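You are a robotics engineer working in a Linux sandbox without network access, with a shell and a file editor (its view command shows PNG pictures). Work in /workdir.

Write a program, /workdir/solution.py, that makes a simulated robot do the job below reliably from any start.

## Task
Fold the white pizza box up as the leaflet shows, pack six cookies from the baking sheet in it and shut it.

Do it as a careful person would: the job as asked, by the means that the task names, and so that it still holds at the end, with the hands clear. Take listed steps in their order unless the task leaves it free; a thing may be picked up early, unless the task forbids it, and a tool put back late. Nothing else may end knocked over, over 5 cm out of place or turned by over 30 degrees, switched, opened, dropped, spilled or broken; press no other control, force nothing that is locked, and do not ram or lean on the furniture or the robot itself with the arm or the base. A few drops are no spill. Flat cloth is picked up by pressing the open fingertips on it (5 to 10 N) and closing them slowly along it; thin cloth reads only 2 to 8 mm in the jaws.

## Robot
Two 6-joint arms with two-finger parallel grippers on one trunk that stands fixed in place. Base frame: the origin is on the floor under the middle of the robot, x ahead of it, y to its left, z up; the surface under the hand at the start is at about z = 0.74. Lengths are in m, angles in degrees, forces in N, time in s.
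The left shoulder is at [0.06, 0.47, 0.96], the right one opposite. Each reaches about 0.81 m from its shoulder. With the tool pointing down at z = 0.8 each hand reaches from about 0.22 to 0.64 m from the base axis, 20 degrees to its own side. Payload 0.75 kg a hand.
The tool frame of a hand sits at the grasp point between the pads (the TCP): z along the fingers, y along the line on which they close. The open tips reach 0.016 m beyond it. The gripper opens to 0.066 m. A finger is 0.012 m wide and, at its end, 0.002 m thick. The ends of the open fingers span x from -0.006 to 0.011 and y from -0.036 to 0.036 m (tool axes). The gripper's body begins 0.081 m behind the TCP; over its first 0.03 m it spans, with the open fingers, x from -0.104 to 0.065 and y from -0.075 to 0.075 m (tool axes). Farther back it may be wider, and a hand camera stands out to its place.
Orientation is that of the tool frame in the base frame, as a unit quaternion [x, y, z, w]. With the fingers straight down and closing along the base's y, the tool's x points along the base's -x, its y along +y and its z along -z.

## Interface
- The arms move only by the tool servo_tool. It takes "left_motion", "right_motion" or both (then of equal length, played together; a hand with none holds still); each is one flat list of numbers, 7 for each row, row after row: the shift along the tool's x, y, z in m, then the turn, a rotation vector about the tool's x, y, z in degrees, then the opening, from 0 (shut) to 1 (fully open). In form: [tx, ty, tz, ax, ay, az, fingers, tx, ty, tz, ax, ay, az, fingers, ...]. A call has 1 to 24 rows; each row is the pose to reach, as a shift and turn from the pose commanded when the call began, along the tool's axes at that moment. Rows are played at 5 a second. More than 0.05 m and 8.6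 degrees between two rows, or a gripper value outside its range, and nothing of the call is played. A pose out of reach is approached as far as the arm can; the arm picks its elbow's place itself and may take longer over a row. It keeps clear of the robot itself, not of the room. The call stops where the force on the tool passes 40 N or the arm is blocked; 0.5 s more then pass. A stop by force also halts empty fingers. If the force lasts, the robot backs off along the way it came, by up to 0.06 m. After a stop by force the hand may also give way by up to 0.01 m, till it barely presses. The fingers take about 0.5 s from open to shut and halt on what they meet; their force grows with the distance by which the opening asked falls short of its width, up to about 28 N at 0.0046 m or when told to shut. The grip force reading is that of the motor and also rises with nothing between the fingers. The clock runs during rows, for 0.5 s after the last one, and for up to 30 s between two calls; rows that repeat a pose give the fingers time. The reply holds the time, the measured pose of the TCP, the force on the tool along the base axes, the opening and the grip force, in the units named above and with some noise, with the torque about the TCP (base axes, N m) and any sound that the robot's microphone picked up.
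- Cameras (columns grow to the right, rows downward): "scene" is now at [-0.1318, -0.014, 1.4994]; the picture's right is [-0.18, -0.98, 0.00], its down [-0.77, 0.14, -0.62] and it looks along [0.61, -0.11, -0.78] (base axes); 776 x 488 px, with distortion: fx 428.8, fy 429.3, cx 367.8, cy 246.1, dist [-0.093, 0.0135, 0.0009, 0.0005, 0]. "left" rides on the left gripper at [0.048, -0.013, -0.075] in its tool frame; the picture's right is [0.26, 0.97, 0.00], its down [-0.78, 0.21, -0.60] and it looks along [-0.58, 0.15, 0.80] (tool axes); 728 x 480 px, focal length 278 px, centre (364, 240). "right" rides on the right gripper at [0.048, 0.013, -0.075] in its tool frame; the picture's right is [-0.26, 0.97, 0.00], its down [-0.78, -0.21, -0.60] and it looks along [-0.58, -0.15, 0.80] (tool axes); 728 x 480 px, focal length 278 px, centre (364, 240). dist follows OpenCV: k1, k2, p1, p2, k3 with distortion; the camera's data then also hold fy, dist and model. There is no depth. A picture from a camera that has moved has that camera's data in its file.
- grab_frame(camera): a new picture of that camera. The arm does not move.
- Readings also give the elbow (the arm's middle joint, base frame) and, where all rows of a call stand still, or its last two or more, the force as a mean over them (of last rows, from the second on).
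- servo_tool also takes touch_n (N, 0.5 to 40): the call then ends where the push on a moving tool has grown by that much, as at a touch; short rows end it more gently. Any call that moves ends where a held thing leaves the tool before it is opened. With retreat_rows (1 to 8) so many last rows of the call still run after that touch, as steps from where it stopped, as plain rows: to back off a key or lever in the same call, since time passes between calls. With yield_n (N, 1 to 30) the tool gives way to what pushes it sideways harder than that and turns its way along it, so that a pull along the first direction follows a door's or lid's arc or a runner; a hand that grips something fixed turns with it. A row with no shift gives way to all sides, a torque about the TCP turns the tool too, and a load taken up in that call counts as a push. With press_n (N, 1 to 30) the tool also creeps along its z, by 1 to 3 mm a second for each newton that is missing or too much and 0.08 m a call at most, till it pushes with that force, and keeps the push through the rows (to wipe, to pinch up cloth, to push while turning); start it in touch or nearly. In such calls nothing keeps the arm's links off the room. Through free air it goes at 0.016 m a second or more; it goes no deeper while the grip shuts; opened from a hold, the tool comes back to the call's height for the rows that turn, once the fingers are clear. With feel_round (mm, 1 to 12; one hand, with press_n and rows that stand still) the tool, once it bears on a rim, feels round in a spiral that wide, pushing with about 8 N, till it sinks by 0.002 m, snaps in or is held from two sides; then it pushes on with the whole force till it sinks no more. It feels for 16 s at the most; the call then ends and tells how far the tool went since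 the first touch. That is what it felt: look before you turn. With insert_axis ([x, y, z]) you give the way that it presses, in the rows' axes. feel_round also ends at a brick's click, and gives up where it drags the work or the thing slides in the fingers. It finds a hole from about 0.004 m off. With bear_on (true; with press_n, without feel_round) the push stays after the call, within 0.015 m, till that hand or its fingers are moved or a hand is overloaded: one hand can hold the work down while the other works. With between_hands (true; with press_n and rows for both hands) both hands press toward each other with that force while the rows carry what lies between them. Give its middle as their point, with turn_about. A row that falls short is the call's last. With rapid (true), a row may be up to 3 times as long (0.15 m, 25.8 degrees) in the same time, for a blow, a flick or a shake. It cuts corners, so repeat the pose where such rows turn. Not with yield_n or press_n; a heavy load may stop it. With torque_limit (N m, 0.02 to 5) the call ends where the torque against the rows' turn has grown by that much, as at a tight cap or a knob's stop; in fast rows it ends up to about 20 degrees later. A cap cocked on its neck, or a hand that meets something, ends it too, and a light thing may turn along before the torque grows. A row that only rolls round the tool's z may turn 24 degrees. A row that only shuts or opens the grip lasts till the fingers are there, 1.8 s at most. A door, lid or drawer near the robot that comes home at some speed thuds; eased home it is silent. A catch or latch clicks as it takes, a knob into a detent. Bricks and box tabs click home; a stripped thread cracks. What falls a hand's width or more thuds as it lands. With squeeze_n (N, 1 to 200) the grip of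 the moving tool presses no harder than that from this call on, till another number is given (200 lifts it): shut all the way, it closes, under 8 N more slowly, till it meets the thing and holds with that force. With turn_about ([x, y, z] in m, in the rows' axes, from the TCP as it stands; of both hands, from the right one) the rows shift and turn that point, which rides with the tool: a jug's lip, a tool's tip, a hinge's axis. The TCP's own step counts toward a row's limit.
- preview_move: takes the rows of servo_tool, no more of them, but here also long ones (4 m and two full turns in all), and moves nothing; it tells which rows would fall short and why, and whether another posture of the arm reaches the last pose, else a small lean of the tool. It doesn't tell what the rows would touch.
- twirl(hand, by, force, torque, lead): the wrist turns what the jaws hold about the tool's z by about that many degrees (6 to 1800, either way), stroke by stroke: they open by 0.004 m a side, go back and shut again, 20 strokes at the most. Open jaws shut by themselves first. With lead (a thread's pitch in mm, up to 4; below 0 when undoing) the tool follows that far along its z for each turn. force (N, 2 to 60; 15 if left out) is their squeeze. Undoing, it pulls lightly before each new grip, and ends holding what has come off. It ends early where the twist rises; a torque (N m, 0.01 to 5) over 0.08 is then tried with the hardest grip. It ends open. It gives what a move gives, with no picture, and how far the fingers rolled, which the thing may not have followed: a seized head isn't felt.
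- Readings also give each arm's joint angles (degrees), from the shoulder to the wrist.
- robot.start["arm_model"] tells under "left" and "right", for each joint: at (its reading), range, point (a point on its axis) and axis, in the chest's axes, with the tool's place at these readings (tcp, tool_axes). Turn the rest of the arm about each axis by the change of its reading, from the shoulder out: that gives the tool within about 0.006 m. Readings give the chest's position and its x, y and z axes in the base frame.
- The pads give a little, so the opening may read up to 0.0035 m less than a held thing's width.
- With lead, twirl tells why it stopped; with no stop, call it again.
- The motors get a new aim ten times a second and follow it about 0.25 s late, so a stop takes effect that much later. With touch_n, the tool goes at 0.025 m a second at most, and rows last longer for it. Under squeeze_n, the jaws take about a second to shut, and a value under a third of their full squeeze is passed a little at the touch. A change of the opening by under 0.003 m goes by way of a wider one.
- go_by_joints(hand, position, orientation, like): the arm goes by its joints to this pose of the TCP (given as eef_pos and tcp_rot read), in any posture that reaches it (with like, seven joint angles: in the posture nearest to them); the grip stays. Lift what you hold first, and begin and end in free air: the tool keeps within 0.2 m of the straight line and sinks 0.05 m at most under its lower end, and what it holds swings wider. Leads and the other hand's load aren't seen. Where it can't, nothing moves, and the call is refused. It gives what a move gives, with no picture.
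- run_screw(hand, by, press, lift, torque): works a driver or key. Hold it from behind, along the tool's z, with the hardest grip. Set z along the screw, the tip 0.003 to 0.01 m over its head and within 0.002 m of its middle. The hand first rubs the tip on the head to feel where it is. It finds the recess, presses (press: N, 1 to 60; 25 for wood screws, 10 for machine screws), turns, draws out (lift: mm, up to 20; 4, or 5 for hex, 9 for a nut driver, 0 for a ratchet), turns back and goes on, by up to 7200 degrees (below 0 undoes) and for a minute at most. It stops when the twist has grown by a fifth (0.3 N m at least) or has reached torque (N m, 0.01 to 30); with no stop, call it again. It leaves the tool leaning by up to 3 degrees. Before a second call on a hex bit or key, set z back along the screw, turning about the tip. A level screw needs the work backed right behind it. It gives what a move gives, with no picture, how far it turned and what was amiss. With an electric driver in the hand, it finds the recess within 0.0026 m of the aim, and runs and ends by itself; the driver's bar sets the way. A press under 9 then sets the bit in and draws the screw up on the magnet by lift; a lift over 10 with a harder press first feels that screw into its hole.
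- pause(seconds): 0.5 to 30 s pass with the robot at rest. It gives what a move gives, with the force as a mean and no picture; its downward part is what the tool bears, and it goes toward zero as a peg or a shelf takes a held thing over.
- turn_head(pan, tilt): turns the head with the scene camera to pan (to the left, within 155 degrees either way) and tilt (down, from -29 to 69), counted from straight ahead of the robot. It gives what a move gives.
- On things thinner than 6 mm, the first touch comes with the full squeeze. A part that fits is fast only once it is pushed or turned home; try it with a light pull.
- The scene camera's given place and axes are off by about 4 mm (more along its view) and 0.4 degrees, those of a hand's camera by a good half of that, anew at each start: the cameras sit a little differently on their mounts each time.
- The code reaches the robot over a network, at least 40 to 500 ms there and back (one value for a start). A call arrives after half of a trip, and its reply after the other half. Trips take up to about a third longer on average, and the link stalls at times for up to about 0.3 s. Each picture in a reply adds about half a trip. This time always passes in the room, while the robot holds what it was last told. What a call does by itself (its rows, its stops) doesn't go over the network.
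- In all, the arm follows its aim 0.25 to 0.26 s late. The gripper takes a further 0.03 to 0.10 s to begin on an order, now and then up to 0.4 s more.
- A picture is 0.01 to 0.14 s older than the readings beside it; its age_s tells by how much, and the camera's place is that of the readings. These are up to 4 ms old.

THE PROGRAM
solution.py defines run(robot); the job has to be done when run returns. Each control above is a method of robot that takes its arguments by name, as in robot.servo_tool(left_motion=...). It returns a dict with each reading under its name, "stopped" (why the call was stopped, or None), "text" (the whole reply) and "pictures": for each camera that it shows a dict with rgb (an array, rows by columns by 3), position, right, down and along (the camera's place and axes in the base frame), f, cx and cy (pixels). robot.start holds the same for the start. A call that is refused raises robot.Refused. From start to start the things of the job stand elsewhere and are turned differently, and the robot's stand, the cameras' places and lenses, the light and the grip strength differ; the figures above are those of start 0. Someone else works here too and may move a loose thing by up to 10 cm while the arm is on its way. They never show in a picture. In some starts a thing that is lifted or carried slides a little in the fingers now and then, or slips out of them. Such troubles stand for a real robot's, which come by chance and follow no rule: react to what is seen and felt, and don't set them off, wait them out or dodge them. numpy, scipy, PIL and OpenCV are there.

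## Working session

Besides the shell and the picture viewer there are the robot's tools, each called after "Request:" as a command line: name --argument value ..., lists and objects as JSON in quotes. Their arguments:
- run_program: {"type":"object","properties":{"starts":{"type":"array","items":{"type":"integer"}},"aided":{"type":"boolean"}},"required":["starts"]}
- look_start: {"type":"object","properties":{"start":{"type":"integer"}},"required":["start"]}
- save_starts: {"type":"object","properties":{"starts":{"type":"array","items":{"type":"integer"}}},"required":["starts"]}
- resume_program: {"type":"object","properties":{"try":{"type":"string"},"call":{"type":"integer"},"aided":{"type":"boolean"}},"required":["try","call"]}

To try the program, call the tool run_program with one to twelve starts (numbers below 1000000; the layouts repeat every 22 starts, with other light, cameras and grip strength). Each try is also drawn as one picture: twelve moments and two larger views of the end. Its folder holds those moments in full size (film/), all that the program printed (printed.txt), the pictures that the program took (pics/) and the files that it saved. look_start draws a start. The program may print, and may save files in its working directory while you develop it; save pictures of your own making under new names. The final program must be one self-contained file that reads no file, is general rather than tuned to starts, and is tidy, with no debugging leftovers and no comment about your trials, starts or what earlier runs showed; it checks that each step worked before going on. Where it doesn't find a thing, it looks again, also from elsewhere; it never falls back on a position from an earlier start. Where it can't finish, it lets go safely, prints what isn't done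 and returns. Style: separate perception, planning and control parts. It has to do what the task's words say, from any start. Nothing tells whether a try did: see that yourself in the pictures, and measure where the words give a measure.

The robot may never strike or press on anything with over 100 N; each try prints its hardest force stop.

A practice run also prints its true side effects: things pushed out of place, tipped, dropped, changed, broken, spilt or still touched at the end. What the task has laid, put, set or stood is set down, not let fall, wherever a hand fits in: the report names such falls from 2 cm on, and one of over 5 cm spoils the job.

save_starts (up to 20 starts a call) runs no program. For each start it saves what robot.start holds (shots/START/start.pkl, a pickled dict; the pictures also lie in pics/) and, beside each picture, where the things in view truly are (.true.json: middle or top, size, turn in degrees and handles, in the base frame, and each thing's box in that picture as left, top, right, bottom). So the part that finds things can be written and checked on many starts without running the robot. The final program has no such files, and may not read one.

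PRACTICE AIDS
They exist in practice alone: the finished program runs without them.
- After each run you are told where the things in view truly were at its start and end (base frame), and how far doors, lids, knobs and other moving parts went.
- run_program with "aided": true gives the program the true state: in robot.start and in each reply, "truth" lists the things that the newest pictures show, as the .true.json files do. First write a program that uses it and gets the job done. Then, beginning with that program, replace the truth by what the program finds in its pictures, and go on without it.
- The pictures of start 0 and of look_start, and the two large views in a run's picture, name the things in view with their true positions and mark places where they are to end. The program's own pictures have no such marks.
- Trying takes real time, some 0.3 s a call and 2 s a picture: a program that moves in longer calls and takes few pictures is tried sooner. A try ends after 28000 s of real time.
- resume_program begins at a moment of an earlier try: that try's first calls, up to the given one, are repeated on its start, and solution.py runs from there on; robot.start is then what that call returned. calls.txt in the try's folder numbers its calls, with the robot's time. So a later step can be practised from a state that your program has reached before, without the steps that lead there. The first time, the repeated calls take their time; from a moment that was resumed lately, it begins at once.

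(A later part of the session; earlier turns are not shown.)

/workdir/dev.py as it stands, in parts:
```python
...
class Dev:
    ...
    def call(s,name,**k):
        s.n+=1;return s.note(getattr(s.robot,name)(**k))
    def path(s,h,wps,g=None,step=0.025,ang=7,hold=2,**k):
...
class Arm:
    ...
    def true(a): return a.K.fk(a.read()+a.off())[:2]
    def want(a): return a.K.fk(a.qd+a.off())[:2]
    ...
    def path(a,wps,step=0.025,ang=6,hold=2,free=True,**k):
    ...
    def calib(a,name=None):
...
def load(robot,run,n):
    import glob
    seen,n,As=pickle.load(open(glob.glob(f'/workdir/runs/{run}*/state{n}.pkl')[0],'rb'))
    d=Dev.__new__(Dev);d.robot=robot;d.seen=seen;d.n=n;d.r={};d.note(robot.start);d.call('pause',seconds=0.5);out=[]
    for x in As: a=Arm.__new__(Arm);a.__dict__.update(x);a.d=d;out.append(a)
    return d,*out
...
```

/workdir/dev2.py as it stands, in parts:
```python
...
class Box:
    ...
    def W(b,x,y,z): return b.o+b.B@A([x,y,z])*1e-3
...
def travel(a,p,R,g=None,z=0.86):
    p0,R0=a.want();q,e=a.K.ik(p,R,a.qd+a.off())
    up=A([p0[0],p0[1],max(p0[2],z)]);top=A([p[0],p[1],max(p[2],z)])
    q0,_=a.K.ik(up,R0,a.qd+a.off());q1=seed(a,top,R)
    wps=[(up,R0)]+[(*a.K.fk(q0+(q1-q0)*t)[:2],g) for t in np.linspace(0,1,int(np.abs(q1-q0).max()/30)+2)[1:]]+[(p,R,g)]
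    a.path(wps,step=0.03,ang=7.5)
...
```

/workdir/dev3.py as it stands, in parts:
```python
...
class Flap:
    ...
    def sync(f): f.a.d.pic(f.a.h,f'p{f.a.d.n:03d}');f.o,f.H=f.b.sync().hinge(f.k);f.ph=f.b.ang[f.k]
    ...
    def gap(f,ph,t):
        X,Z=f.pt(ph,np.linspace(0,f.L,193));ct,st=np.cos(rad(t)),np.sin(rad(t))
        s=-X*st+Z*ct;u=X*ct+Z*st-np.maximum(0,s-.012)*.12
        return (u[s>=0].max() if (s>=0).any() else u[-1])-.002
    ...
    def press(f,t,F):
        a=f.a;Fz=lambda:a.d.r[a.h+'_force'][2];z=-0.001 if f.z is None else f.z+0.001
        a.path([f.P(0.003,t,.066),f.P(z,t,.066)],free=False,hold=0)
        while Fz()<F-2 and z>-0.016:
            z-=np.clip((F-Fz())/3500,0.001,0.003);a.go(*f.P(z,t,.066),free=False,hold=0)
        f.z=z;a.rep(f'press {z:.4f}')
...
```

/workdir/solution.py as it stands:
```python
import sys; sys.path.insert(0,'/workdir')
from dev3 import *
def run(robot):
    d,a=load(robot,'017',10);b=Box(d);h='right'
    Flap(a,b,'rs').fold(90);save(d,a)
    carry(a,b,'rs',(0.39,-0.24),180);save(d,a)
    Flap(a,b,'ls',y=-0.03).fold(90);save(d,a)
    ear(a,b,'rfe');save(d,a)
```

View /workdir/start0/pics/000_scene.png

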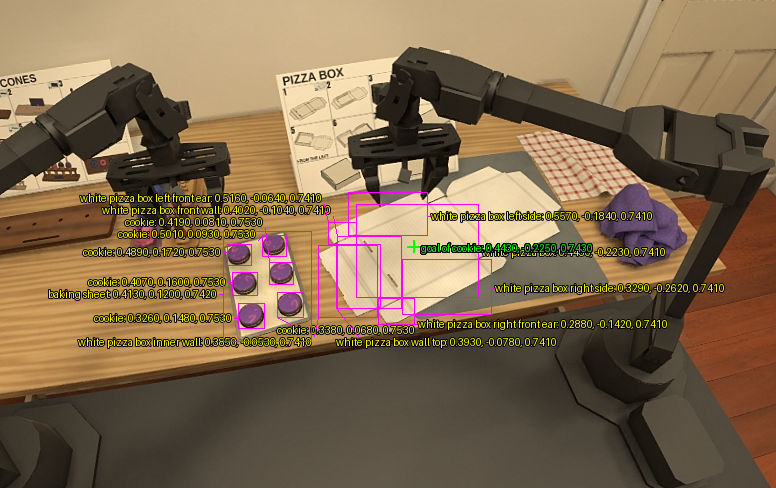

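```bash
cd /workdir; cat runs/025_start0/log.txt | cut -c1-220; ls runs/025_start0 runs/025_start0/film; cat runs/020_start0/log.txt | cut -c1-200; ls v; cat lay.py
```

```text
17 press -0.0033 r e [0.5 0.3 5.5] [-0.   0.  -0.3] F [ 6.  4. 24.] w 0.0659 0.0 box[0.444, -0.223, 0.741] -161.0 t0
stage rs ph0 0 d 0.0164 top 59 stuck to 59
18 sq r e [ 1.7 -0.5  5.8] [ 0.1  0.  -0.2] F [11.  4. 22.] w 0.0612 6.4 box[0.445, -0.222, 0.741] -161.0 t0 rbe=0.1 ls=0.1
19 roll r e [-1.3 -1.9  5. ] [-0.1  0.8  0.1] F [ 1. -1. 13.] w 0.0471 0.1 box[0.446, -0.221, 0.741] -161.0 t0 rbe=0.1 ls=0.1
21 rest r e [ 2.1  0.5 -0.3] [ 0.3 -0.2  0.3] F [-4. -2. -4.] w 0.0661 0.0 box[0.448, -0.221, 0.741] -162.0 t0 rs=0.1 rbe=0.1 ls=0.1
23 press -0.0023 r e [-1.1  0.9  5. ] [0.1 0.6 0.1] F [ 4.  2. 21.] w 0.0661 0.0 box[0.448, -0.221, 0.741] -162.0 t0 rs=0.1 rbe=0.1 ls=0.1
stage rs ph0 0 d 0.0164 top 59 stuck to 59
24 sq r e [1.2 0.2 4.8] [ 0.2  0.1 -0. ] F [13.  3. 21.] w 0.0623 7.9 box[0.45, -0.219, 0.741] -162.0 t0 rbe=0.1 ls=0.1
25 roll r e [-1.3 -1.4  3.3] [0.1 0.7 0.3] F [ 3. -2. 10.] w 0.0467 0.0 box[0.451, -0.219, 0.741] -162.0 t0 rbe=0.1 fw=0.1 ls=0.1
27 rest r e [ 1.   1.7 -1.4] [ 0.1 -0.1 -0.1] F [-4. -2. -2.] w 0.0652 0.1 box[0.454, -0.218, 0.741] -162.0 t0 rs=0.2 rbe=0.2 fw=0.1 ls=0.1
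30 press -0.0013 r e [-0.5 -0.1  4.2] [-0.1  0.5 -0.3] F [ 2.  3. 20.] w 0.0657 1.7 box[0.454, -0.218, 0.741] -162.0 t0 rs=0.2 rbe=0.2 fw=0.1 ls=0.1
stage rs ph0 0 d 0.0164 top 59 stuck to 59
31 sq r e [ 2.  -0.7  3.7] [ 0.2  0.1 -0.3] F [ 9.  2. 17.] w 0.0612 7.6 box[0.456, -0.217, 0.741] -162.0 t0 rs=0.1 rbe=0.2 fw=0.1 ls=0.1
32 roll r e [ 0.4 -2.   3.1] [ 0.2  0.5 -0.1] F [ 4. -1.  9.] w 0.0472 0.1 box[0.457, -0.216, 0.741] -162.0 t0 rbe=0.2 fw=0.1 ls=0.2
STOP stopped in row 2 (right hand): the force on the tool passed its limit at 40 N (the readings are from after the stop); the commanded pose is now the measured one
34 rest r e [ 0.1 -2.5  5.3] [-0.1  0.7 -0.2] F [ 1. -0.  1.] w 0.0499 0.0 box[0.46, -0.216, 0.741] -162.0 t0 rs=0.2 rfe=0.2 rbe=0.4 fw=0.2 ls=0.2
38 press -0.0027 r e [0.1 0.6 5.3] [ 0.2  0.1 -0.2] F [ 4.  4. 22.] w 0.066 0.2 box[0.465, -0.214, 0.741] -163.0 t0 rs=0.3 rfe=0.3 rbe=0.4 fw=0.2 ls=0.2
stage rs ph0 0 d 0.0164 top 59 stuck to 59
39 sq r e [-1.1 -0.4  5. ] [ 0.1  0.1 -0.1] F [ 9.  2. 18.] w 0.0569 5.1 box[0.466, -0.213, 0.741] -163.0 t0 rs=0.2 rfe=0.3 rbe=0.4 fw=0.1 ls=0.2
40 roll r e [-0.7 -1.4  5.2] [-0.3  0.4  0.1] F [ 4.  0. 11.] w 0.0465 0.0 box[0.467, -0.212, 0.741] -163.0 t0 rs=3.4 rfe=0.3 rbe=0.4 fw=0.1 ls=0.2
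42 rest r e [ 0.5  0.8 -0.9] [ 0.2 -0.1 -0.1] F [-5. -3. -4.] w 0.0654 0.0 box[0.47, -0.212, 0.741] -163.0 t0 rs=3.4 rfe=0.3 rbe=0.4 fw=0.1 ls=0.2
46 press -0.0028 r e [-0.8  0.   5.5] [0.1 0.  0.1] F [ 6.  3. 21.] w 0.0656 1.0 box[0.472, -0.21, 0.741] -163.0 t0 rs=3.4 rfe=0.3 rbe=0.4 fw=0.1 ls=0.2
stage rs ph0 3 d 0.0164 top 58 stuck to 58
47 sq r e [-0.5 -0.4  5.5] [ 0.  -0.1  0.1] F [10.  3. 20.] w 0.0603 7.6 box[0.473, -0.209, 0.741] -163.0 t0 rs=3.7 rfe=0.3 rbe=0.4 fw=0.1 bw=0.1 ls=0.2
48 roll r e [ 1.9 -2.2  5.5] [ 0.2 -0.6  0.3] F [ 7.  2. 13.] w 0.0486 3.8 box[0.478, -0.208, 0.741] -164.0 t0 rs=51.3 rfe=0.3 rbe=0.4 fw=0.2 bw=0.1 ls=0.2
50 rest r e [ 1.  -0.3 -0.5] [ 0.3 -0.4  0.3] F [-4. -2. -3.] w 0.0651 0.1 box[0.483, -0.208, 0.741] -165.0 t0 rs=24.4 rfe=0.3 rbe=0.4 fw=0.4 ls=0.2
55 press -0.0055 r e [-3.3 -1.4  7.4] [-0.2  1.2 -0.8] F [ 6.  3. 21.] w 0.064 0.0 box[0.484, -0.207, 0.741] -165.0 t0 rs=24.4 rfe=0.3 rbe=0.4 fw=0.4 bw=0.1 ls=0.2
stage rs ph0 24 d 0.0197 top 84 stuck to 84
56 sq r e [-1.  -1.8  7.6] [-0.3  0.8 -0.9] F [12.  4. 22.] w 0.0612 6.4 box[0.486, -0.207, 0.741] -165.0 t0 rs=25.4 rfe=0.3 rbe=0.4 fw=0.4 bw=0.1 ls=0.2
57 roll r e [-0.7 -3.7  9.1] [ 0.1  0.2 -0.3] F [ 8.  1. 18.] w 0.0438 5.8 box[0.486, -0.206, 0.741] -166.0 t0 rs=85.7 rfe=0.3 rbe=0.4 fw=0.4 bw=0.1 ls=0.2
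59 rest r e [ 0.4 -0.3 -0.2] [ 0.1  0.1 -0.4] F [-3. -1. -4.] w 0.0656 0.1 box[0.491, -0.205, 0.741] -166.0 t0 rs=41.1 rfe=0.3 rbe=0.4 fw=0.4 ls=0.3
saved 60
63 grip r e [-0.8  0.1 -0.1] [-0.1 -0.   0. ] F [2. 1. 2.] w 0.0019 28.4 box[0.491, -0.205, 0.742] -167.0 t0 rs=40.1 rfe=0.3 rbe=0.4 fw=0.4 bw=0.1 ls=0.3
64 carried r e [-45.    2.6   1.6] [0.1 0.3 5. ] F [-3. -2. -4.] w 0.0019 28.6 box[0.432, -0.226, 0.742] -175.0 t0 rs=39.8 rfe=0.2 rbe=0.4 fw=0.4 ls=0.3
saved 65
STOP stopped in row 3 (right hand): the force on the tool passed its limit at 40 N (the readings are from after the stop); the commanded pose is now the measured one
STOP stopped in row 3 (right hand): the force on the tool passed its limit at 40 N (the readings are from after the stop); the commanded pose is now the measured one
STOP stopped in row 3 (right hand): the force on the tool passed its limit at 40 N (the readings are from after the stop); the commanded pose is now the measured one
STOP stopped in row 3 (right hand): the force on the tool passed its limit at 40 N (the readings are from after the stop); the commanded pose is now the measured one
STOP stopped in row 6 (right hand): the force on the tool passed its limit at 40 N (the readings are from after the stop); the commanded pose is now the measured one
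77 press -0.0165 r e [ -0.7 -17.4  22. ] [-1.   1.8  1.4] F [14.  3. 19.] w 0.0651 0.1 box[0.636, -0.233, 0.741] -175.0 t0 rs=53.8 rfe=0.2 rbe=0.4 bw=0.1 ls=0.3
stage ls ph0 0 d 0.0164 top 59 stuck to 59
78 sq r e [ -5.  -15.3  21.4] [-1.2  2.7  1.3] F [-8. -5.  6.] w 0.056 3.2 box[0.636, -0.234, 0.741] -175.0 t0 rs=60.0 rfe=0.2 rbe=0.4 ls=0.3
79 roll r e [ -3.2 -10.2  15.7] [-1.2  1.7  0.6] F [-2. -1.  3.] w 0.0476 0.1 box[0.637, -0.236, 0.742] -175.0 t0 rs=41.1 rfe=0.2 rbe=0.4 ls=0.3
81 rest r e [ 2.7 -4.6  7.9] [-0.2  0.5  0.8] F [ 3.  2. -2.] w 0.065 0.0 box[0.637, -0.236, 0.742] -175.0 t0 rs=41.2 rfe=0.2 rbe=0.4 ls=0.3
IK right 0.14092688981820764 [ 21.3948  64.0375  28.5845   0.4143  83.8946 -72.4701]
IK right 0.14873210933631106 [ 20.487   61.9513  28.5845   0.456   83.7668 -73.2822]
IK right 0.15720897558862437 [ 19.6413  61.6282  28.5845   0.4871  83.6348 -74.0307]
IK right 0.16579794441585066 [ 18.852   61.4971  28.5845   0.5096  83.499  -74.7216]
IK right 0.17442312309849636 [ 18.1141  61.4261  28.5845   0.5253  83.3616 -75.3603]
IK right 0.18305774401064107 [ 17.4233  61.3815  28.5845   0.5354  83.2233 -75.9512]
runs/025_start0:
calls.txt
film
film.png
log.txt
p011.json
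p011.png
p013.json
p013.png
p020.json
p020.png
p026.json
p026.png
p033.json
p033.png
p041.json
p041.png
p049.json
p049.png
p058.json
p058.png
p065.json
p065.png
p067.json
p067.png
p080.json
p080.png
pics
printed.txt
solution.py
state60.pkl
state65.pkl

runs/025_start0/film:
00_19s.png
01_34s.png
02_39s.png
03_55s.png
04_60s.png
05_72s.png
06_78s.png
07_90s.png
08_98s.png
09_110s.png
10_116s.png
11_124s.png
20 press -0.0040 r e [-0.4 -0.7  6.5] [-0.2  0.2  0.1] F [10.  4. 25.] w 0.0663 0.1 box[0.443, -0.223, 0.741] -161.0 t0
21 sq r e [ 1.8 -1.3  6.3] [-0.3 -0.1 -0. ] F [12.  3. 24.] w 0.0629 7.3 box[0.445, -0.222, 0.741] -161.0 t0 rbe=0.1
22 start r e [-0.7 -1.8  6.1] [-0.4  0.3 -0.2] F [ 9.  2. 18.] w 0.0622 8.1 box[0.447, -0.221, 0.741] -161.0 t0 rs=6.2 rbe=0.1 bw=0.1
23 roll30 r e [-1.4 -2.5  6.6] [-0.2  0.1 -0.1] F [ 8.  2. 17.] w 0.0603 7.6 box[0.447, -0.221, 0.741] -161.0 t0 rs=29.2 rbe=0.1 bw=0.1
24  r e [-1.8 -2.2  6.7] [-0.4  0.2 -0.2] F [ 6.  1. 18.] w 0.0603 7.4 box[0.448, -0.221, 0.741] -161.0 t0 rs=29.1 rbe=0.1 bw=0.1
25 drop r e [-0.4 -0.  -0.5] [-0.3  0.2  0.1] F [-4. -2. -4.] w 0.0654 0.0 box[0.45, -0.22, 0.742] -162.0 t0 rs=12.3 rbe=0.1
33 press -0.0060 r e [-2.3 -0.5  7.8] [ 0.   0.7 -0.2] F [ 9.  3. 23.] w 0.0638 0.0 box[0.45, -0.22, 0.741] -162.0 t0 rs=12.3 rbe=0.1 bw=0.1
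34 sq r e [-0.1 -1.3  8.1] [ 0.   0.7 -0.2] F [12.  3. 22.] w 0.0632 8.2 box[0.452, -0.219, 0.741] -162.0 t0 rs=12.5 rbe=0.1 fw=0.1 bw=0.1
35 roll50 r e [-2.2 -2.3  9. ] [-0.1  0.4 -0.1] F [ 7.  1. 16.] w 0.0576 7.3 box[0.453, -0.219, 0.741] -162.0 t0 rs=51.4 rbe=0.1 fw=0.1 bw=0.1
36 drop r e [-1.1  1.1 -0.5] [-0.2 -0.1 -0.1] F [-4. -1. -2.] w 0.0638 0.0 box[0.455, -0.219, 0.741] -162.0 t0 rs=21.8 rbe=0.1 fw=0.1 ls=0.1
44 press -0.0060 r e [-2.2 -0.7  8.1] [ 0.   0.7 -0.3] F [12.  4. 22.] w 0.0645 0.1 box[0.457, -0.217, 0.741] -162.0 t0 rs=21.8 rbe=0.1 fw=0.1 bw=0.1 ls=0.1
45 sq r e [-0.8 -1.   8.1] [-0.1  0.4 -0.3] F [12.  3. 21.] w 0.0572 5.5 box[0.458, -0.217, 0.741] -162.0 t0 rs=22.4 rbe=0.1 fw=0.1 bw=0.1 ls=0.1
46 roll90 r e [ 1.6 -2.4 10.4] [-0.1 -0.4  0.5] F [ 9.  1. 19.] w 0.042 3.7 box[0.459, -0.216, 0.741] -162.0 t0 rs=85.3 rbe=0.1 fw=0.1 bw=0.1 ls=0.1
47 drop r e [-0.  -0.6  0.3] [ 0.1 -0.2 -0. ] F [-4. -2. -3.] w 0.0659 0.0 box[0.462, -0.215, 0.741] -162.0 t0 rs=41.2 rbe=0.1 fw=0.1 ls=0.1
55 press -0.0060 r e [-3.8  0.   8.1] [ 0.   0.7 -0.4] F [ 8.  4. 21.] w 0.065 0.1 box[0.463, -0.215, 0.741] -162.0 t0 rs=41.2 rbe=0.1 fw=0.1 bw=0.1 ls=0.1
56 sq r e [-5.6 -1.   8.1] [-0.3  1.2 -0. ] F [ 5.  1. 16.] w 0.0483 2.5 box[0.467, -0.213, 0.741] -162.0 t0 rs=47.3 rbe=0.1 fw=0.1 bw=0.1 ls=0.1
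57 roll90 r e [-5.1 -1.5  6.5] [0.  1.1 0.2] F [ 3.  1. 13.] w 0.0223 2.3 box[0.468, -0.213, 0.741] -162.0 t0 rs=102.4 rbe=0.1 fw=0.1 bw=0.1 ls=0.1
58  r e [-4.7 -0.8  3.6] [-0.1  0.6  0. ] F [-1. -1.  8.] w 0.0117 2.8 box[0.472, -0.212, 0.741] -163.0 t0 rs=106.0 rbe=0.1 fw=0.1 ls=0.1
59 drop r e [-1.9 -0.6  0.2] [-0.1  0.  -0. ] F [-5. -1. -2.] w 0.066 0.1 box[0.484, -0.21, 0.741] -165.0 t0 rs=61.6 rbe=0.1 fw=0.3 ls=0.2
60  r e [-1.3 -0.7  2. ] [-0.2  0.3  0.1] F [-3. -0. -2.] w 0.066 0.3 box[0.484, -0.21, 0.741] -165.0 t0 rs=61.5 rbe=0.1 fw=0.3 ls=0.2
saved 61
a.png
leaf.png
m0.png
m1.png
m2.png
ortho.npy
import json,numpy as np
parts={}
for i in range(22):
    d={};ck=[]
    for c in ['scene','left','right']:
        for t in json.load(open(f'shots/{i}/pics/000_{c}.true.json'))['things']:
            d[t['name']]=t
            if t['name']=='cookie' and t['centre'] not in ck: ck.append(t['centre'])
    b=d['white pizza box'];s=d.get('baking sheet')
    yaw=np.radians(b['yaw']);R=np.array([[np.cos(yaw),-np.sin(yaw),0],[np.sin(yaw),np.cos(yaw),0],[0,0,1]])
    lf=d.get('box leaflet')
    print(i,b['centre'][:2],round((b['yaw']%360)-180),s and (s['centre'][:2],s['yaw']),len(ck),np.round(np.mean(ck,0)[:2],3), lf and (lf['centre'],lf.get('size'),lf.get('yaw')))
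    for k,t in d.items():
        if 'pivot' in t and 'pizza' in k:
            parts.setdefault(k,[]).append(np.r_[R.T@(np.array(t['centre'])-b['centre']),R.T@(np.array(t['pivot'])-b['centre']),R.T@np.array(t['axis']),t['shut_open']])
np.set_printoptions(precision=4,suppress=True,linewidth=200)
for k,v in parts.items(): print(k,len(v),np.mean(v,0))
```

View /workdir/v/leaf.png

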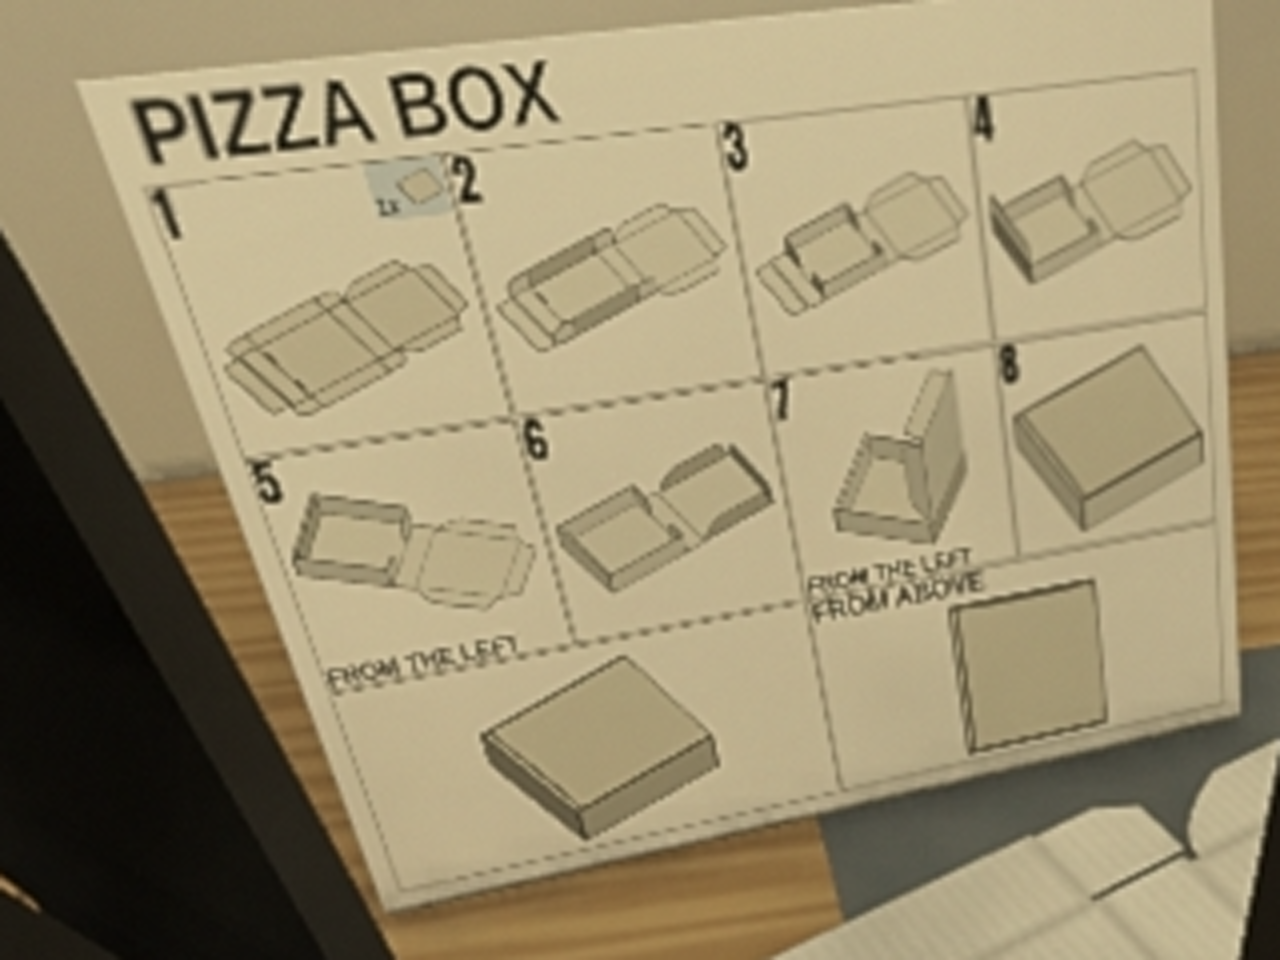

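```bash
cd /workdir; python3 lay.py; cat runs/025_start0/printed.txt | tail -30 | cut -c1-600
```

```text
0 [0.443, -0.223] 19 ([0.413, 0.12], -81.0) 6 [0.413 0.12 ] None
1 [0.322, -0.074] -22 None 6 [0.396 0.271] None
2 [0.307, -0.201] -28 ([0.429, 0.17], 96.0) 6 [0.429 0.17 ] None
3 [0.334, -0.065] -37 None 6 [0.414 0.274] None
4 [0.381, -0.119] -1 ([0.389, 0.253], -90.0) 6 [0.389 0.253] None
5 [0.311, -0.299] 23 ([0.369, 0.089], 77.0) 6 [0.369 0.089] None
6 [0.374, -0.221] -5 ([0.358, 0.131], -17.0) 6 [0.358 0.131] None
7 [0.468, -0.193] -2 ([0.445, 0.185], -90.0) 6 [0.445 0.185] None
8 [0.379, -0.275] -12 ([0.401, 0.039], -84.0) 6 [0.401 0.039] None
9 [0.368, -0.261] 11 ([0.395, 0.05], 104.0) 6 [0.395 0.05 ] ([0.656, -0.245, 0.873], [0.42, 0.193, 0.265], -91.0)
10 [0.413, -0.247] -31 ([0.446, 0.11], -90.0) 6 [0.446 0.11 ] None
11 [0.446, -0.249] 12 ([0.43, 0.089], -173.0) 6 [0.43 0.09] None
12 [0.399, -0.096] 2 None 6 [0.413 0.297] None
13 [0.356, -0.199] 32 ([0.396, 0.16], -90.0) 6 [0.396 0.16 ] None
14 [0.366, -0.183] -31 None 6 [0.383 0.216] None
15 [0.351, -0.24] 22 ([0.357, 0.128], 11.0) 6 [0.357 0.128] None
16 [0.461, -0.064] 3 ([0.5, 0.298], 81.0) 6 [0.5   0.298] None
17 [0.361, -0.142] -12 ([0.402, 0.186], 104.0) 6 [0.402 0.186] None
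18 [0.31, -0.148] -2 None 6 [0.459 0.172] ([0.644, -0.147, 0.873], [0.42, 0.193, 0.265], -88.0)
19 [0.448, -0.24] 5 ([0.525, 0.125], 113.0) 6 [0.525 0.125] None
20 [0.404, -0.028] 5 None 6 [0.396 0.26 ] None
21 [0.382, -0.201] -33 ([0.345, 0.172], -161.0) 6 [0.345 0.172] None
white pizza box right front ear 17 [ 0.1206 -0.1277  0.      0.1212 -0.0984  0.     -1.0006 -0.0004  0.     90.      0.    ]
white pizza box front wall 18 [-0.0001 -0.126   0.     -0.0001 -0.1016  0.     -1.0007 -0.0006  0.     90.      0.    ]
white pizza box wall top 19 [ 0.     -0.1533  0.     -0.     -0.1497  0.     -1.0009 -0.0005  0.     90.      0.    ]
white pizza box inner wall 19 [-0.0002 -0.1802  0.      0.     -0.1566  0.     -1.0008 -0.0002  0.     90.      0.    ]
white pizza box right side 14 [ 0.1207 -0.0002  0.      0.0965 -0.0002  0.      0.0004 -1.0005  0.     90.      0.    ]
white pizza box left front ear 11 [-0.1204 -0.1273  0.     -0.1212 -0.0981  0.     -1.0013 -0.0008  0.     90.      0.    ]
white pizza box left side 11 [-0.1208 -0.0001  0.     -0.0964 -0.0002  0.     -0.0012  1.0011  0.     90.      0.    ]
white pizza box back wall 5 [ 0.0002  0.1256  0.     -0.0003  0.1012  0.      0.9999  0.0005  0.     90.      0.    ]
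white pizza box right back ear 5 [ 0.1205  0.1251  0.      0.1212  0.098   0.      1.0012  0.0012  0.     90.      0.    ]
white pizza box left back ear 3 [-0.1206  0.1244  0.     -0.1213  0.0978  0.      1.0011  0.0028  0.     90.      0.    ]
Traceback (most recent call last):
  File "solution.py", line 7, in run
    Flap(a,b,'ls',y=-0.03).fold(90);save(d,a)
    ~~~~~~~~~~~~~~~~~~~~~~~~~~~^^^^
  File "/workdir/dev3.py", line 57, in fold
    f.stage(rest,i==0)
    ~~~~~~~^^^^^^^^^^^
  File "/workdir/dev3.py", line 33, in stage
    a.go(*f.P(0.006,t0,.066),g=1,fix=1,hold=1)
    ~~~~^^^^^^^^^^^^^^^^^^^^^^^^^^^^^^^^^^^^^^
  File "/workdir/dev.py", line 126, in go
    r=a.path([(p,R,g)],**k)
  File "/workdir/dev.py", line 118, in path
    r=a.d.call('servo_tool',**{a.h+'_motion':rows},**k)
  File "/workdir/dev.py", line 25, in call
    s.n+=1;return s.note(getattr(s.robot,name)(**k))
                         ~~~~~~~~~~~~~~~~~~~~~^^^^^
Refused: row 4 steps farther than a row can; nothing moved
```

```bash
cd /workdir; cat runs/017_start0/solution.py; head -20 runs/017_start0/log.txt | cut -c1-200; cat runs/016_start0/solution.py; cat runs/016_start0/log.txt | cut -c1-170 | sed -n 1,60p; cat runs/025_start0/calls.txt | sed -n 10,24p | cut -c1-200
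```

```text
import sys; sys.path.insert(0,'/workdir')
from dev2 import *
def run(robot):
    d=Dev(robot);h='right';a=Arm(d,h);b=Box(d)
    a.calib()
    for x,y,yaw,t in [(20,-100,0,0),(-60,0,90,20),(60,60,-60,0),(0,150,0,-20)]:
        travel(a,b.W(x,y,130),rot('z',yaw)@rot('x',t)@DOWN);a.calib()
    save(d,a)
    f=Fold(a,b,'rs');f.peel(log_each=True);f.sweep([70,85,98]);d.pic(h,'a0');d.call('pause',seconds=2);a.rep();f.leave();d.pic(h,'a1');d.call('pause',seconds=5);a.rep()
    save(d,a)
calib 234 0.13 [ 0.   0.  -1.   0.  -0.2 -1.8 -0.   0.  -0.   0.   0.  -0. ] [-0.  0. -0.  0.  0. -0.]
calib 132 0.21 [ 0.2 -0.1 -0.3 -0.2 -0.7 -1.6  0.3 -0.3 -1.2 -0.   0.   0. ] [ 0.1 -0.1  0.3 -0.1 -0.1  0.1]
calib 106 0.11 [ 0.1 -0.3  0.2  0.  -1.  -1.8  0.   0.8 -0.5 -0.2 -0.  -0. ] [ 0.  -0.   0.5  0.1 -0.4 -0.1]
calib 120 0.1 [ 0.1 -0.6  1.  -0.  -1.5 -1.8 -0.9  0.9 -1.6 -0.2  0.  -0. ] [-0.  -0.2  0.4 -0.1 -0.2  0. ]
calib 78 0.17 [ 0.1 -0.8  0.9 -0.  -1.4 -1.8 -0.6  0.4 -0.1 -0.2  0.   0. ] [-0.2 -0.3  0.4 -0.1 -0.3 -0. ]
saved 10
17 press -0.0050 r e [-0.8  0.6  7.1] [ 0.   0.3 -0.3] F [ 9.  2. 21.] w 0.0647 0.1 box[0.443, -0.223, 0.741] -161.0 t0
18 sq r e [0.8 0.2 6.9] [ 0.   0.3 -0.3] F [11.  4. 23.] w 0.0634 8.2 box[0.444, -0.223, 0.741] -161.0 t0 rs=0.1 bw=0.1
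19 roll r e [-0.4  0.4  6.9] [-0.   0.5 -0.3] F [10.  4. 20.] w 0.0633 7.8 box[0.444, -0.223, 0.741] -161.0 t0 rs=4.1 bw=0.1
20 roll r e [-0.7 -0.1  7. ] [ 0.1  0.5 -0.4] F [10.  1. 21.] w 0.0632 7.3 box[0.444, -0.223, 0.741] -161.0 t0 rs=9.0 bw=0.1
21 roll r e [-0.9 -0.1  7. ] [ 0.1  0.5 -0.3] F [ 9.  2. 20.] w 0.063 7.9 box[0.444, -0.223, 0.741] -161.0 t0 rs=13.9 bw=0.1
22 roll r e [-1.  -0.3  7.3] [ 0.1  0.3 -0.4] F [10.  3. 21.] w 0.0624 8.1 box[0.444, -0.223, 0.741] -161.0 t0 rs=19.2 bw=0.1
23 roll r e [-1.2 -0.5  7.6] [-0.1  0.4 -0.3] F [ 8.  2. 19.] w 0.0617 7.4 box[0.444, -0.223, 0.741] -161.0 t0 rs=24.1 bw=0.1
24 roll r e [-1.  -0.5  7.7] [ 0.   0.4 -0.3] F [ 7.  1. 18.] w 0.0616 7.8 box[0.444, -0.223, 0.741] -161.0 t0 rs=29.0 bw=0.1
25 roll r e [-1.3 -0.4  7.8] [ 0.2  0.3 -0.2] F [ 7.  1. 19.] w 0.0606 7.5 box[0.444, -0.223, 0.741] -161.0 t0 rs=34.2 bw=0.1
26 roll r e [-0.7 -0.6  7.7] [ 0.2  0.  -0.2] F [ 5.  1. 18.] w 0.0581 8.0 box[0.444, -0.223, 0.741] -161.0 t0 rs=38.7 bw=0.1
27 roll r e [-1.2 -0.5  5.5] [-0.3  0.1 -0.1] F [ 0. -0. 11.] w 0.0471 0.2 box[0.442, -0.223, 0.741] -161.0 t0 rs=15.8
28 roll r e [0.5 0.2 3.4] [-0.   0.1 -0.1] F [2. 0. 8.] w 0.0398 0.0 box[0.439, -0.225, 0.741] -161.0 t0 rs=15.8
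29 roll r e [1.1 0.1 3.4] [-0.1  0.3 -0.1] F [4. 0. 8.] w 0.0394 0.1 box[0.439, -0.225, 0.741] -161.0 t0 rs=15.8
30 back r e [-0.9 -0.6  9. ] [-0.1  0.4 -0.5] F [ 4.  1. 19.] w 0.0507 3.3 box[0.447, -0.221, 0.742] -161.0 t0 rs=0.1 rfe=0.1 rbe=0.1 fw=0.1 bw=0.1
import sys; sys.path.insert(0,'/workdir')
from dev import *
def run(robot):
    d=Dev(robot);h='right';a=Arm(d,h)
    f=Fl(a,(0.0965,0),0)
    a.calib();a.go(*f.P(-0.08,0.15,0,0,0,y=-0.1));a.calib()
    L=0.048;x=L+0.003-0.068
    a.go(*f.P(x,0.04,-2,.066),g=1,fix=1);a.calib();save(d,a)
    for i,(t0,F,S,push) in enumerate([(-1.8,20,7,0),(-3,20,7,0),(-3,20,7,0.003),(-3,20,12,0.003),(-1.0,20,7,0.003)]):
        f.sync();log('---',t0,F,S,push)
        a.go(*f.P(x,0.010,t0,.066),g=1,fix=1)
        z=f.press(x,t0,.066,F);a.rep(f'press {z:.4f}');d.pic(h,f'a{i}0')
        a.go(*f.P(x-push,z,t0,.060),g=0.050/.066,free=False,squeeze_n=S,hold=3);a.rep('sq');w=f.width();d.pic(h,f'a{i}1')
        for t in (0,2,4):
            a.go(*f.P(x-push,z,t,.060),free=False,hold=0);a.rep(f't{t}')
        d.pic(h,f'a{i}2')
        for k in range(2): d.call('pause',seconds=1);a.rep('wait')
        a.go(*f.P(x,0.02,t,.060),g=1)
calib 234 0.13 [ 0.   0.  -1.   0.  -0.2 -1.8 -0.   0.  -0.   0.   0.  -0. ] [-0.  0. -0.  0.  0. -0.]
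calib 102 0.2 [-0.2 -0.1 -0.6  0.5 -0.4 -2.2 -0.2  0.6 -0.1 -0.2  0.  -0. ] [-0.1  0.   0.1  0.2 -0.2 -0.3]
calib 97 0.1 [-0.1 -0.4  0.2  0.4 -1.  -2.2 -1.1  1.  -0.8 -0.2  0.  -0. ] [ 0.2 -0.   0.3  0.  -0.3  0. ]
saved 6
--- -1.8 20 7 0
15 press -0.0020 r e [-0.2  0.5  5.7] [-0.2  0.4 -0.5] F [ 6.  3. 22.] w 0.0649 0.1 box[0.443, -0.223, 0.741] -161.0 t0
17 sq r e [1.  0.2 5.6] [-0.2  0.4 -0.5] F [11.  3. 20.] w 0.061 5.5 box[0.443, -0.223, 0.741] -161.0 t0 rs=0.2 bw=0.1
19 t0 r e [ 0.7 -0.1  5.6] [-0.2  0.3 -0.5] F [10.  2. 19.] w 0.0608 4.8 box[0.443, -0.223, 0.741] -161.0 t0 rs=2.7 bw=0.1
20 t2 r e [ 0.8 -0.1  5.6] [ 0.2  0.5 -0.4] F [10.  3. 21.] w 0.0606 5.3 box[0.443, -0.223, 0.741] -161.0 t0 rs=5.0 bw=0.1
21 t4 r e [ 0.7 -0.2  5.7] [-0.2  0.5 -0.4] F [10.  3. 19.] w 0.0605 4.3 box[0.444, -0.223, 0.741] -161.0 t0 rs=7.7 bw=0.1
23 wait r e [ 0.5 -0.2  5.7] [-0.2  0.3 -0.4] F [10.  2. 20.] w 0.0605 4.8 box[0.444, -0.222, 0.741] -161.0 t0 rs=7.7 bw=0.1
24 wait r e [ 0.2 -0.3  5.7] [-0.2  0.3 -0.4] F [10.  2. 20.] w 0.0605 5.1 box[0.444, -0.222, 0.741] -161.0 t0 rs=7.7 bw=0.1
--- -3 20 7 0
33 press -0.0010 r e [-0.8  0.3  6.2] [0.1 0.5 0.1] F [ 4.  2. 22.] w 0.066 0.9 box[0.445, -0.222, 0.741] -161.0 t0 rs=0.3
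35 sq r e [ 4.9 -0.2  5.1] [ 0.4 -0.6  0.4] F [13.  2. 24.] w 0.0601 5.9 box[0.444, -0.222, 0.741] -161.0 t0 rs=0.3
37 t0 r e [ 1.4 -1.2  4.6] [-0.   0.2  0.1] F [10.  4. 18.] w 0.0574 7.9 box[0.447, -0.221, 0.741] -161.0 t0 rs=2.5 rbe=0.1 bw=0.1
38 t2 r e [ 1.2 -1.2  4.6] [-0.   0.4  0.1] F [ 8.  1. 16.] w 0.0574 6.9 box[0.447, -0.221, 0.741] -161.0 t0 rs=4.7 rbe=0.1 bw=0.1
39 t4 r e [ 1.  -1.4  4.8] [-0.1  0.4  0.2] F [ 9.  1. 15.] w 0.0574 7.2 box[0.447, -0.221, 0.741] -161.0 t0 rs=7.1 rbe=0.1 bw=0.1
41 wait r e [ 0.8 -1.5  4.9] [0.  0.3 0.2] F [ 8.  2. 15.] w 0.0573 7.5 box[0.447, -0.221, 0.741] -161.0 t0 rs=7.3 rbe=0.1 bw=0.1
42 wait r e [ 0.6 -1.5  4.9] [0.  0.3 0.2] F [ 8.  2. 14.] w 0.0573 7.3 box[0.447, -0.221, 0.741] -161.0 t0 rs=7.3 rbe=0.1 bw=0.1
--- -3 20 7 0.003
50 press 0.0005 r e [ 1.4 -0.3  4.1] [ 0.2 -0.3  0.2] F [ 7.  2. 23.] w 0.066 0.6 box[0.45, -0.22, 0.741] -161.0 t0 rs=0.3 rbe=0.1
52 sq r e [ 5.6 -0.5  3.7] [ 0.1 -0.8  0.3] F [14.  3. 26.] w 0.062 4.1 box[0.45, -0.22, 0.741] -162.0 t0 rs=0.3 rbe=0.1
54 t0 r e [ 0.6 -1.5  3.3] [-0.1 -0.1  0.1] F [10.  2. 16.] w 0.0585 5.1 box[0.455, -0.218, 0.741] -162.0 t0 rs=3.3 rbe=0.1 fw=0.1 bw=0.1 ls=0.1
55 t2 r e [ 0.5 -1.7  3.2] [-0.2  0.   0.1] F [ 8.  2. 14.] w 0.0585 4.4 box[0.455, -0.218, 0.741] -162.0 t0 rs=5.7 rbe=0.1 fw=0.1 bw=0.1 ls=0.1
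56 t4 r e [ 0.2 -1.9  3.6] [-0.2  0.   0.1] F [10.  3. 15.] w 0.0581 4.7 box[0.455, -0.218, 0.741] -162.0 t0 rs=8.2 rbe=0.1 fw=0.1 bw=0.1 ls=0.1
58 wait r e [-0.2 -2.   3.6] [-0.4  0.1  0.1] F [ 8.  2. 15.] w 0.0581 4.3 box[0.455, -0.218, 0.741] -162.0 t0 rs=8.2 rbe=0.1 fw=0.1 bw=0.1 ls=0.1
59 wait r e [-0.4 -2.   3.6] [-0.4  0.1  0.1] F [ 7.  2. 13.] w 0.0581 3.9 box[0.455, -0.218, 0.741] -162.0 t0 rs=8.2 rbe=0.1 fw=0.1 bw=0.1 ls=0.1
--- -3 20 12 0.003
66 press 0.0020 r e [ 1.3 -0.6  2.8] [ 0.2 -0.2  0.4] F [10.  4. 22.] w 0.0658 0.1 box[0.458, -0.217, 0.741] -162.0 t0 rs=0.2 rbe=0.1 fw=0.1 ls=0.1
68 sq r e [ 4.1 -1.7  2.2] [ 0.3 -0.5  0.7] F [13.  3. 21.] w 0.0574 9.8 box[0.46, -0.216, 0.741] -162.0 t0 rs=0.1 rbe=0.1 fw=0.1 ls=0.1
70 t0 r e [ 0.3 -2.6  1.9] [-0.1  0.3  0.5] F [7. 1. 9.] w 0.0531 8.6 box[0.465, -0.214, 0.741] -163.0 t0 rs=2.8 rbe=0.1 fw=0.2 ls=0.1
71 t2 r e [ 0.2 -2.8  1.7] [-0.2  0.3  0.6] F [6. 1. 6.] w 0.0531 8.0 box[0.465, -0.214, 0.741] -163.0 t0 rs=5.1 rbe=0.1 fw=0.2 ls=0.1
72 t4 r e [ 0.6 -2.9  1.7] [0.1 0.2 0.5] F [5. 1. 7.] w 0.0526 6.9 box[0.466, -0.214, 0.741] -163.0 t0 rs=7.3 rbe=0.1 fw=0.2 ls=0.1
74 wait r e [ 0.5 -2.9  1.7] [0.1 0.1 0.5] F [6. 1. 7.] w 0.0525 6.7 box[0.466, -0.214, 0.741] -163.0 t0 rs=7.4 rbe=0.1 fw=0.2 ls=0.1
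75 wait r e [ 0.3 -2.9  1.7] [0.1 0.1 0.5] F [6. 0. 6.] w 0.0525 6.8 box[0.466, -0.214, 0.741] -163.0 t0 rs=7.5 rbe=0.1 fw=0.2 ls=0.1
--- -1.0 20 7 0.003
85 press -0.0030 r e [-1.3 -0.2  6.8] [-0.2  0.6 -0.9] F [11.  4. 22.] w 0.0643 0.0 box[0.472, -0.213, 0.741] -163.0 t0 rs=0.2 rbe=0.1 bw=0.1 ls=0.1
87 sq r e [-1.1 -1.3  6.5] [-0.2  0.7 -0.9] F [12.  3. 21.] w 0.0604 7.7 box[0.475, -0.211, 0.741] -163.0 t0 rs=0.3 rbe=0.1 bw=0.1 ls=0.1
89 t0 r e [-1.2 -1.6  6.6] [-0.1  0.6 -0.9] F [12.  3. 22.] w 0.0604 8.0 box[0.475, -0.211, 0.741] -163.0 t0 rs=1.7 rbe=0.1 bw=0.1 ls=0.1
90 t2 r e [-1.5 -1.7  6.5] [-0.4  0.7 -0.9] F [13.  4. 20.] w 0.0601 7.4 box[0.475, -0.21, 0.741] -163.0 t0 rs=4.1 rbe=0.1 bw=0.1 ls=0.1
91 t4 r e [-1.5 -2.1  6.7] [ 0.1  0.7 -0.8] F [10.  3. 21.] w 0.0599 7.8 box[0.475, -0.21, 0.741] -163.0 t0 rs=6.6 rbe=0.1 bw=0.1 ls=0.1
93 wait r e [-1.7 -2.2  6.9] [-0.1  0.5 -0.9] F [10.  3. 19.] w 0.0599 7.8 box[0.475, -0.21, 0.741] -163.0 t0 rs=6.9 rbe=0.1 bw=0.1 ls=0.1
94 wait r e [-2.  -2.2  6.9] [-0.1  0.5 -0.9] F [ 9.  3. 19.] w 0.0599 7.5 box[0.476, -0.21, 0.741] -163.0 t0 rs=6.9 rbe=0.1 bw=0.1 ls=0.1
10 18.9 s grab_frame
11 20.1 s pause
12 20.2 s grab_frame
13 25.4 s servo_tool
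14 25.5 s grab_frame
15 26.7 s servo_tool
16 27.7 s servo_tool
17 28.5 s servo_tool
18 29.7 s servo_tool
19 33.6 s servo_tool
20 36.0 s servo_tool
21 36.1 s grab_frame
22 37.2 s servo_tool
23 38.2 s servo_tool
24 39.4 s servo_tool
```

```bash
cd /workdir; python3 -c "
import pickle,numpy as np
s=pickle.load(open('shots/0/start.pkl','rb'))
print(s.keys());print(s['arm_model']['right']);print(s['text'][:1500])"; cat runs/024_start3/solution.py; cat runs/024_start3/log.txt | cut -c1-200 | head -30
```

```text
dict_keys(['stopped', 'text', 'clock', 'left_eef_pos', 'left_tcp_rot', 'left_force', 'left_moment', 'left_gripper_width', 'left_grip_force', 'left_joint angles', 'left_elbow', 'right_eef_pos', 'right_tcp_rot', 'right_force', 'right_moment', 'right_gripper_width', 'right_grip_force', 'right_joint angles', 'right_elbow', 'chest position', 'chest axes', 'head pan, tilt', 'pictures', 'arm_model'])
{'at': [51.08, 11.65, 0.0, 77.66, -0.02, 91.65, 50.82], 'range': [[-175.0, 175.0], [-104.0, 70.0], [0.0, 0.0], [2.0, 178.0], [-175.0, 175.0], [-105.0, 126.0], [-175.0, 175.0]], 'point': [[0.06, -0.47, -0.048], [0.06, -0.47, 0.0], [0.06, -0.47, 0.0], [0.1347, -0.3775, 0.2818], [0.2603, -0.2219, 0.2842], [0.3231, -0.1441, 0.2855], [0.3221, -0.1455, 0.1807]], 'axis': [[0.0, 0.0, 1.0], [-0.778, 0.6282, 0.0], [0.0, 0.0, 0.0], [-0.778, 0.6282, 0.0], [0.6282, 0.778, 0.0122], [-0.778, 0.6282, -0.0003], [-0.0103, -0.0132, -0.9999]], 'slides': [False, False, False, False, False, False, False], 'tcp': [0.3212, -0.1467, 0.0857], 'tool_axes': [[-0.9999, -0.0037, 0.0095], [-0.0038, 0.9999, -0.0131], [-0.0095, -0.0132, -0.9999]]}
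clock: 0.0
left_eef_pos: [0.3153, 0.1604, 1.0588]
left_tcp_rot: [0.002, 1.0, 0.006, -0.004]
left_force: [-0.9, -0.1, -0.2]
left_moment: [0.03, -0.03, 0.01]
left_gripper_width: 0.0658
left_grip_force: 0.0
left_joint angles: [50.5, 8.8, 0.0, 79.0, 0.0, 93.1, 50.3]
left_elbow: [0.1278, 0.3881, 1.2502]
right_eef_pos: [0.3211, -0.1469, 1.0457]
right_tcp_rot: [-0.002, 1.0, -0.007, -0.004]
right_force: [-0.3, 0.1, -0.7]
right_moment: [-0.02, 0.01, 0.01]
right_gripper_width: 0.0663
right_grip_force: 0.2
right_joint angles: [51.1, 11.6, 0.0, 77.7, 0.0, 91.7, 50.8]
right_elbow: [0.1361, -0.3766, 1.2439]
chest position: [-0.0001, -0.0, 0.9601]
chest axes: [[1.0, 0.0, 0.0], [0.0, 1.0, 0.0], [0.0, 0.0, 1.0]]
head pan, tilt: [-10.5, 51.3]
import sys; sys.path.insert(0,'/workdir')
from dev2 import *
def run(robot):
    log('t0',time.time()%10000)
    d=Dev(robot);h='right';p0,R0=d.cmd[h]
    for y in (-0.1,-0.25):
      for name,R in (('cam-near',DOWN),('cam-far',rot('z',170)@DOWN),('side',rot('z',90)@DOWN)):
        rows=[]
        for x in np.arange(0.36,0.139,-0.02): rows+=[*(R0.T@(A([x,y,0.76])-p0)),*rv(R0.T@R),1]
        r=robot.preview_move(right_motion=[float(v) for v in rows]);log(y,name,r['text'][:600])
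    for k in range(3): d.call('pause',seconds=10)
    log('t1',time.time()%10000)
    d.call('turn_head',pan=-20,tilt=62);d.pic('scene','a0');d.call('turn_head',pan=-20,tilt=40);d.pic('scene','a1')
    log('t2',time.time()%10000)
t0 2560.1343574523926
-0.1 cam-near right hand would fall short: row 9, 10, 11, 12 (row 9: the arm would meet the robot's body; short by 0.004 m and 0.0 degrees; no clear posture reaches the last pose from here)
-0.1 cam-far right hand would fall short: row 9, 10, 11, 12 (row 9: the arm would meet the robot's body; short by 0.014 m and 0.0 degrees; no clear posture reaches the last pose from here)
-0.1 side right hand would fall short: row 8, 9, 10, 11, 12 (row 8: the arm would meet the robot's body; short by 0.017 m and 0.0 degrees; no clear posture reaches the last pose from here)
-0.25 cam-near right hand would fall short: row 8, 9, 10, 11, 12 (row 8: the arm would meet the robot's body; short by 0.011 m and 0.0 degrees; no clear posture reaches the last pose from here)
-0.25 cam-far right hand would fall short: row 9, 10, 11, 12 (row 9: the arm would meet the robot's body; short by 0.014 m and 0.0 degrees; no clear posture reaches the last pose from here)
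-0.25 side right hand would fall short: row 8, 9, 10, 11, 12 (row 8: the arm would meet the robot's body; short by 0.017 m and 0.0 degrees; no clear posture reaches the last pose from here)
t1 2580.3661427497864
t2 2584.693428039551
```

```bash
cd /workdir; python3 - <<'E'
import json
for i in range(22):
    t=[x for x in json.load(open(f'shots/{i}/pics/000_scene.true.json'))['things'] if x['name']=='white pizza box']
    print(i,t and t[0]['foot_top_z'],end='; ')
E
cat > solution.py <<'E'
import sys; sys.path.insert(0,'/workdir')
from dev3 import *
def trial(f,t0,S,F,bias,mode,slow=True):
    a=f.a;f.d=0.0164;f.sync();log('---',f.k,t0,S,F,bias,mode)
    w=f.gap(0,0);ts=([t0+.5,t0+1,t0+1.7,t0+2.5,t0+3.5,2.5,4.5] if slow else [t0+2,1.5,4.5])
    if mode=='first':
        a.go(*f.P(0.006,3,.066),g=1,fix=1,hold=1);f.press(3,F);z=f.z
        a.go(*f.P(z,t0,.066),free=False,hold=0)
        a.go(*f.P(z,t0,w,bias),g=0,free=False,squeeze_n=S,hold=2);a.rep('sq');dw=f.a.d.r[a.h+'_gripper_width']-w
        a.path([f.P(z,t,w+dw,bias) for t in ts],free=False,hold=0);a.rep('UP')
        a.path([f.P(z,t0+1,w+dw,bias),f.P(0.008,t0+1,w+dw,bias)],hold=0)
    else:
        a.go(*f.P(0.003,t0,.066),g=1,fix=1,hold=1)
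        P=lambda t,w,b,g:(*f.P(0.003,t,w,b),g)
        a.path([P(t0,.066,0,1)]*6+[P(t0,w,bias,0)]*3+[P(t,w-.002,bias,0) for t in ts],free=False,hold=0,squeeze_n=S,press_n=F);a.rep('UP')
        a.d.call('pause',seconds=.5);a.rep('after')
        p,R=a.want();a.go(p+[0,0,.015],R,hold=1);a.rep('lifted')
    a.go(*f.P(0.012,0,.066),g=1,hold=0)
def run(robot):
    d=Dev(robot);h='right';a=Arm(d,h);b=Box(d)
    a.calib()
    for x,y,yaw,t in [(20,-60,0,0),(-50,20,70,20),(40,60,-60,0)]:
        travel(a,b.W(x,y,130),rot('z',yaw)@rot('x',t)@DOWN);a.calib()
    for k in('rs','ls'):
        f=Flap(a,b,k,y=0.03 if k=='rs' else -0.03);travel(a,*f.P(0.03,0,.066),g=1);a.calib()
        for v in [(-2.5,9,22,.003,'first'),(-3.5,9,22,.003,'first'),(-2.5,6,22,.002,'first'),(-2.5,9,26,.0,'first',False),(-2.5,9,18,.003,'press'),(-3.5,7,18,.002,'press')]:
            trial(f,*v)
E
```

```text
0 [0.74, 0.743]; 1 [0.74, 0.743]; 2 [0.74, 0.743]; 3 [0.74, 0.743]; 4 [0.74, 0.743]; 5 [0.74, 0.743]; 6 [0.74, 0.743]; 7 [0.74, 0.743]; 8 [0.74, 0.743]; 9 [0.74, 0.743]; 10 [0.74, 0.743]; 11 [0.74, 0.743]; 12 [0.74, 0.743]; 13 [0.74, 0.743]; 14 [0.74, 0.743]; 15 [0.74, 0.743]; 16 [0.74, 0.743]; 17 [0.74, 0.743]; 18 [0.74, 0.743]; 19 [0.74, 0.743]; 20 [0.74, 0.743]; 21 [0.74, 0.743]; 
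```

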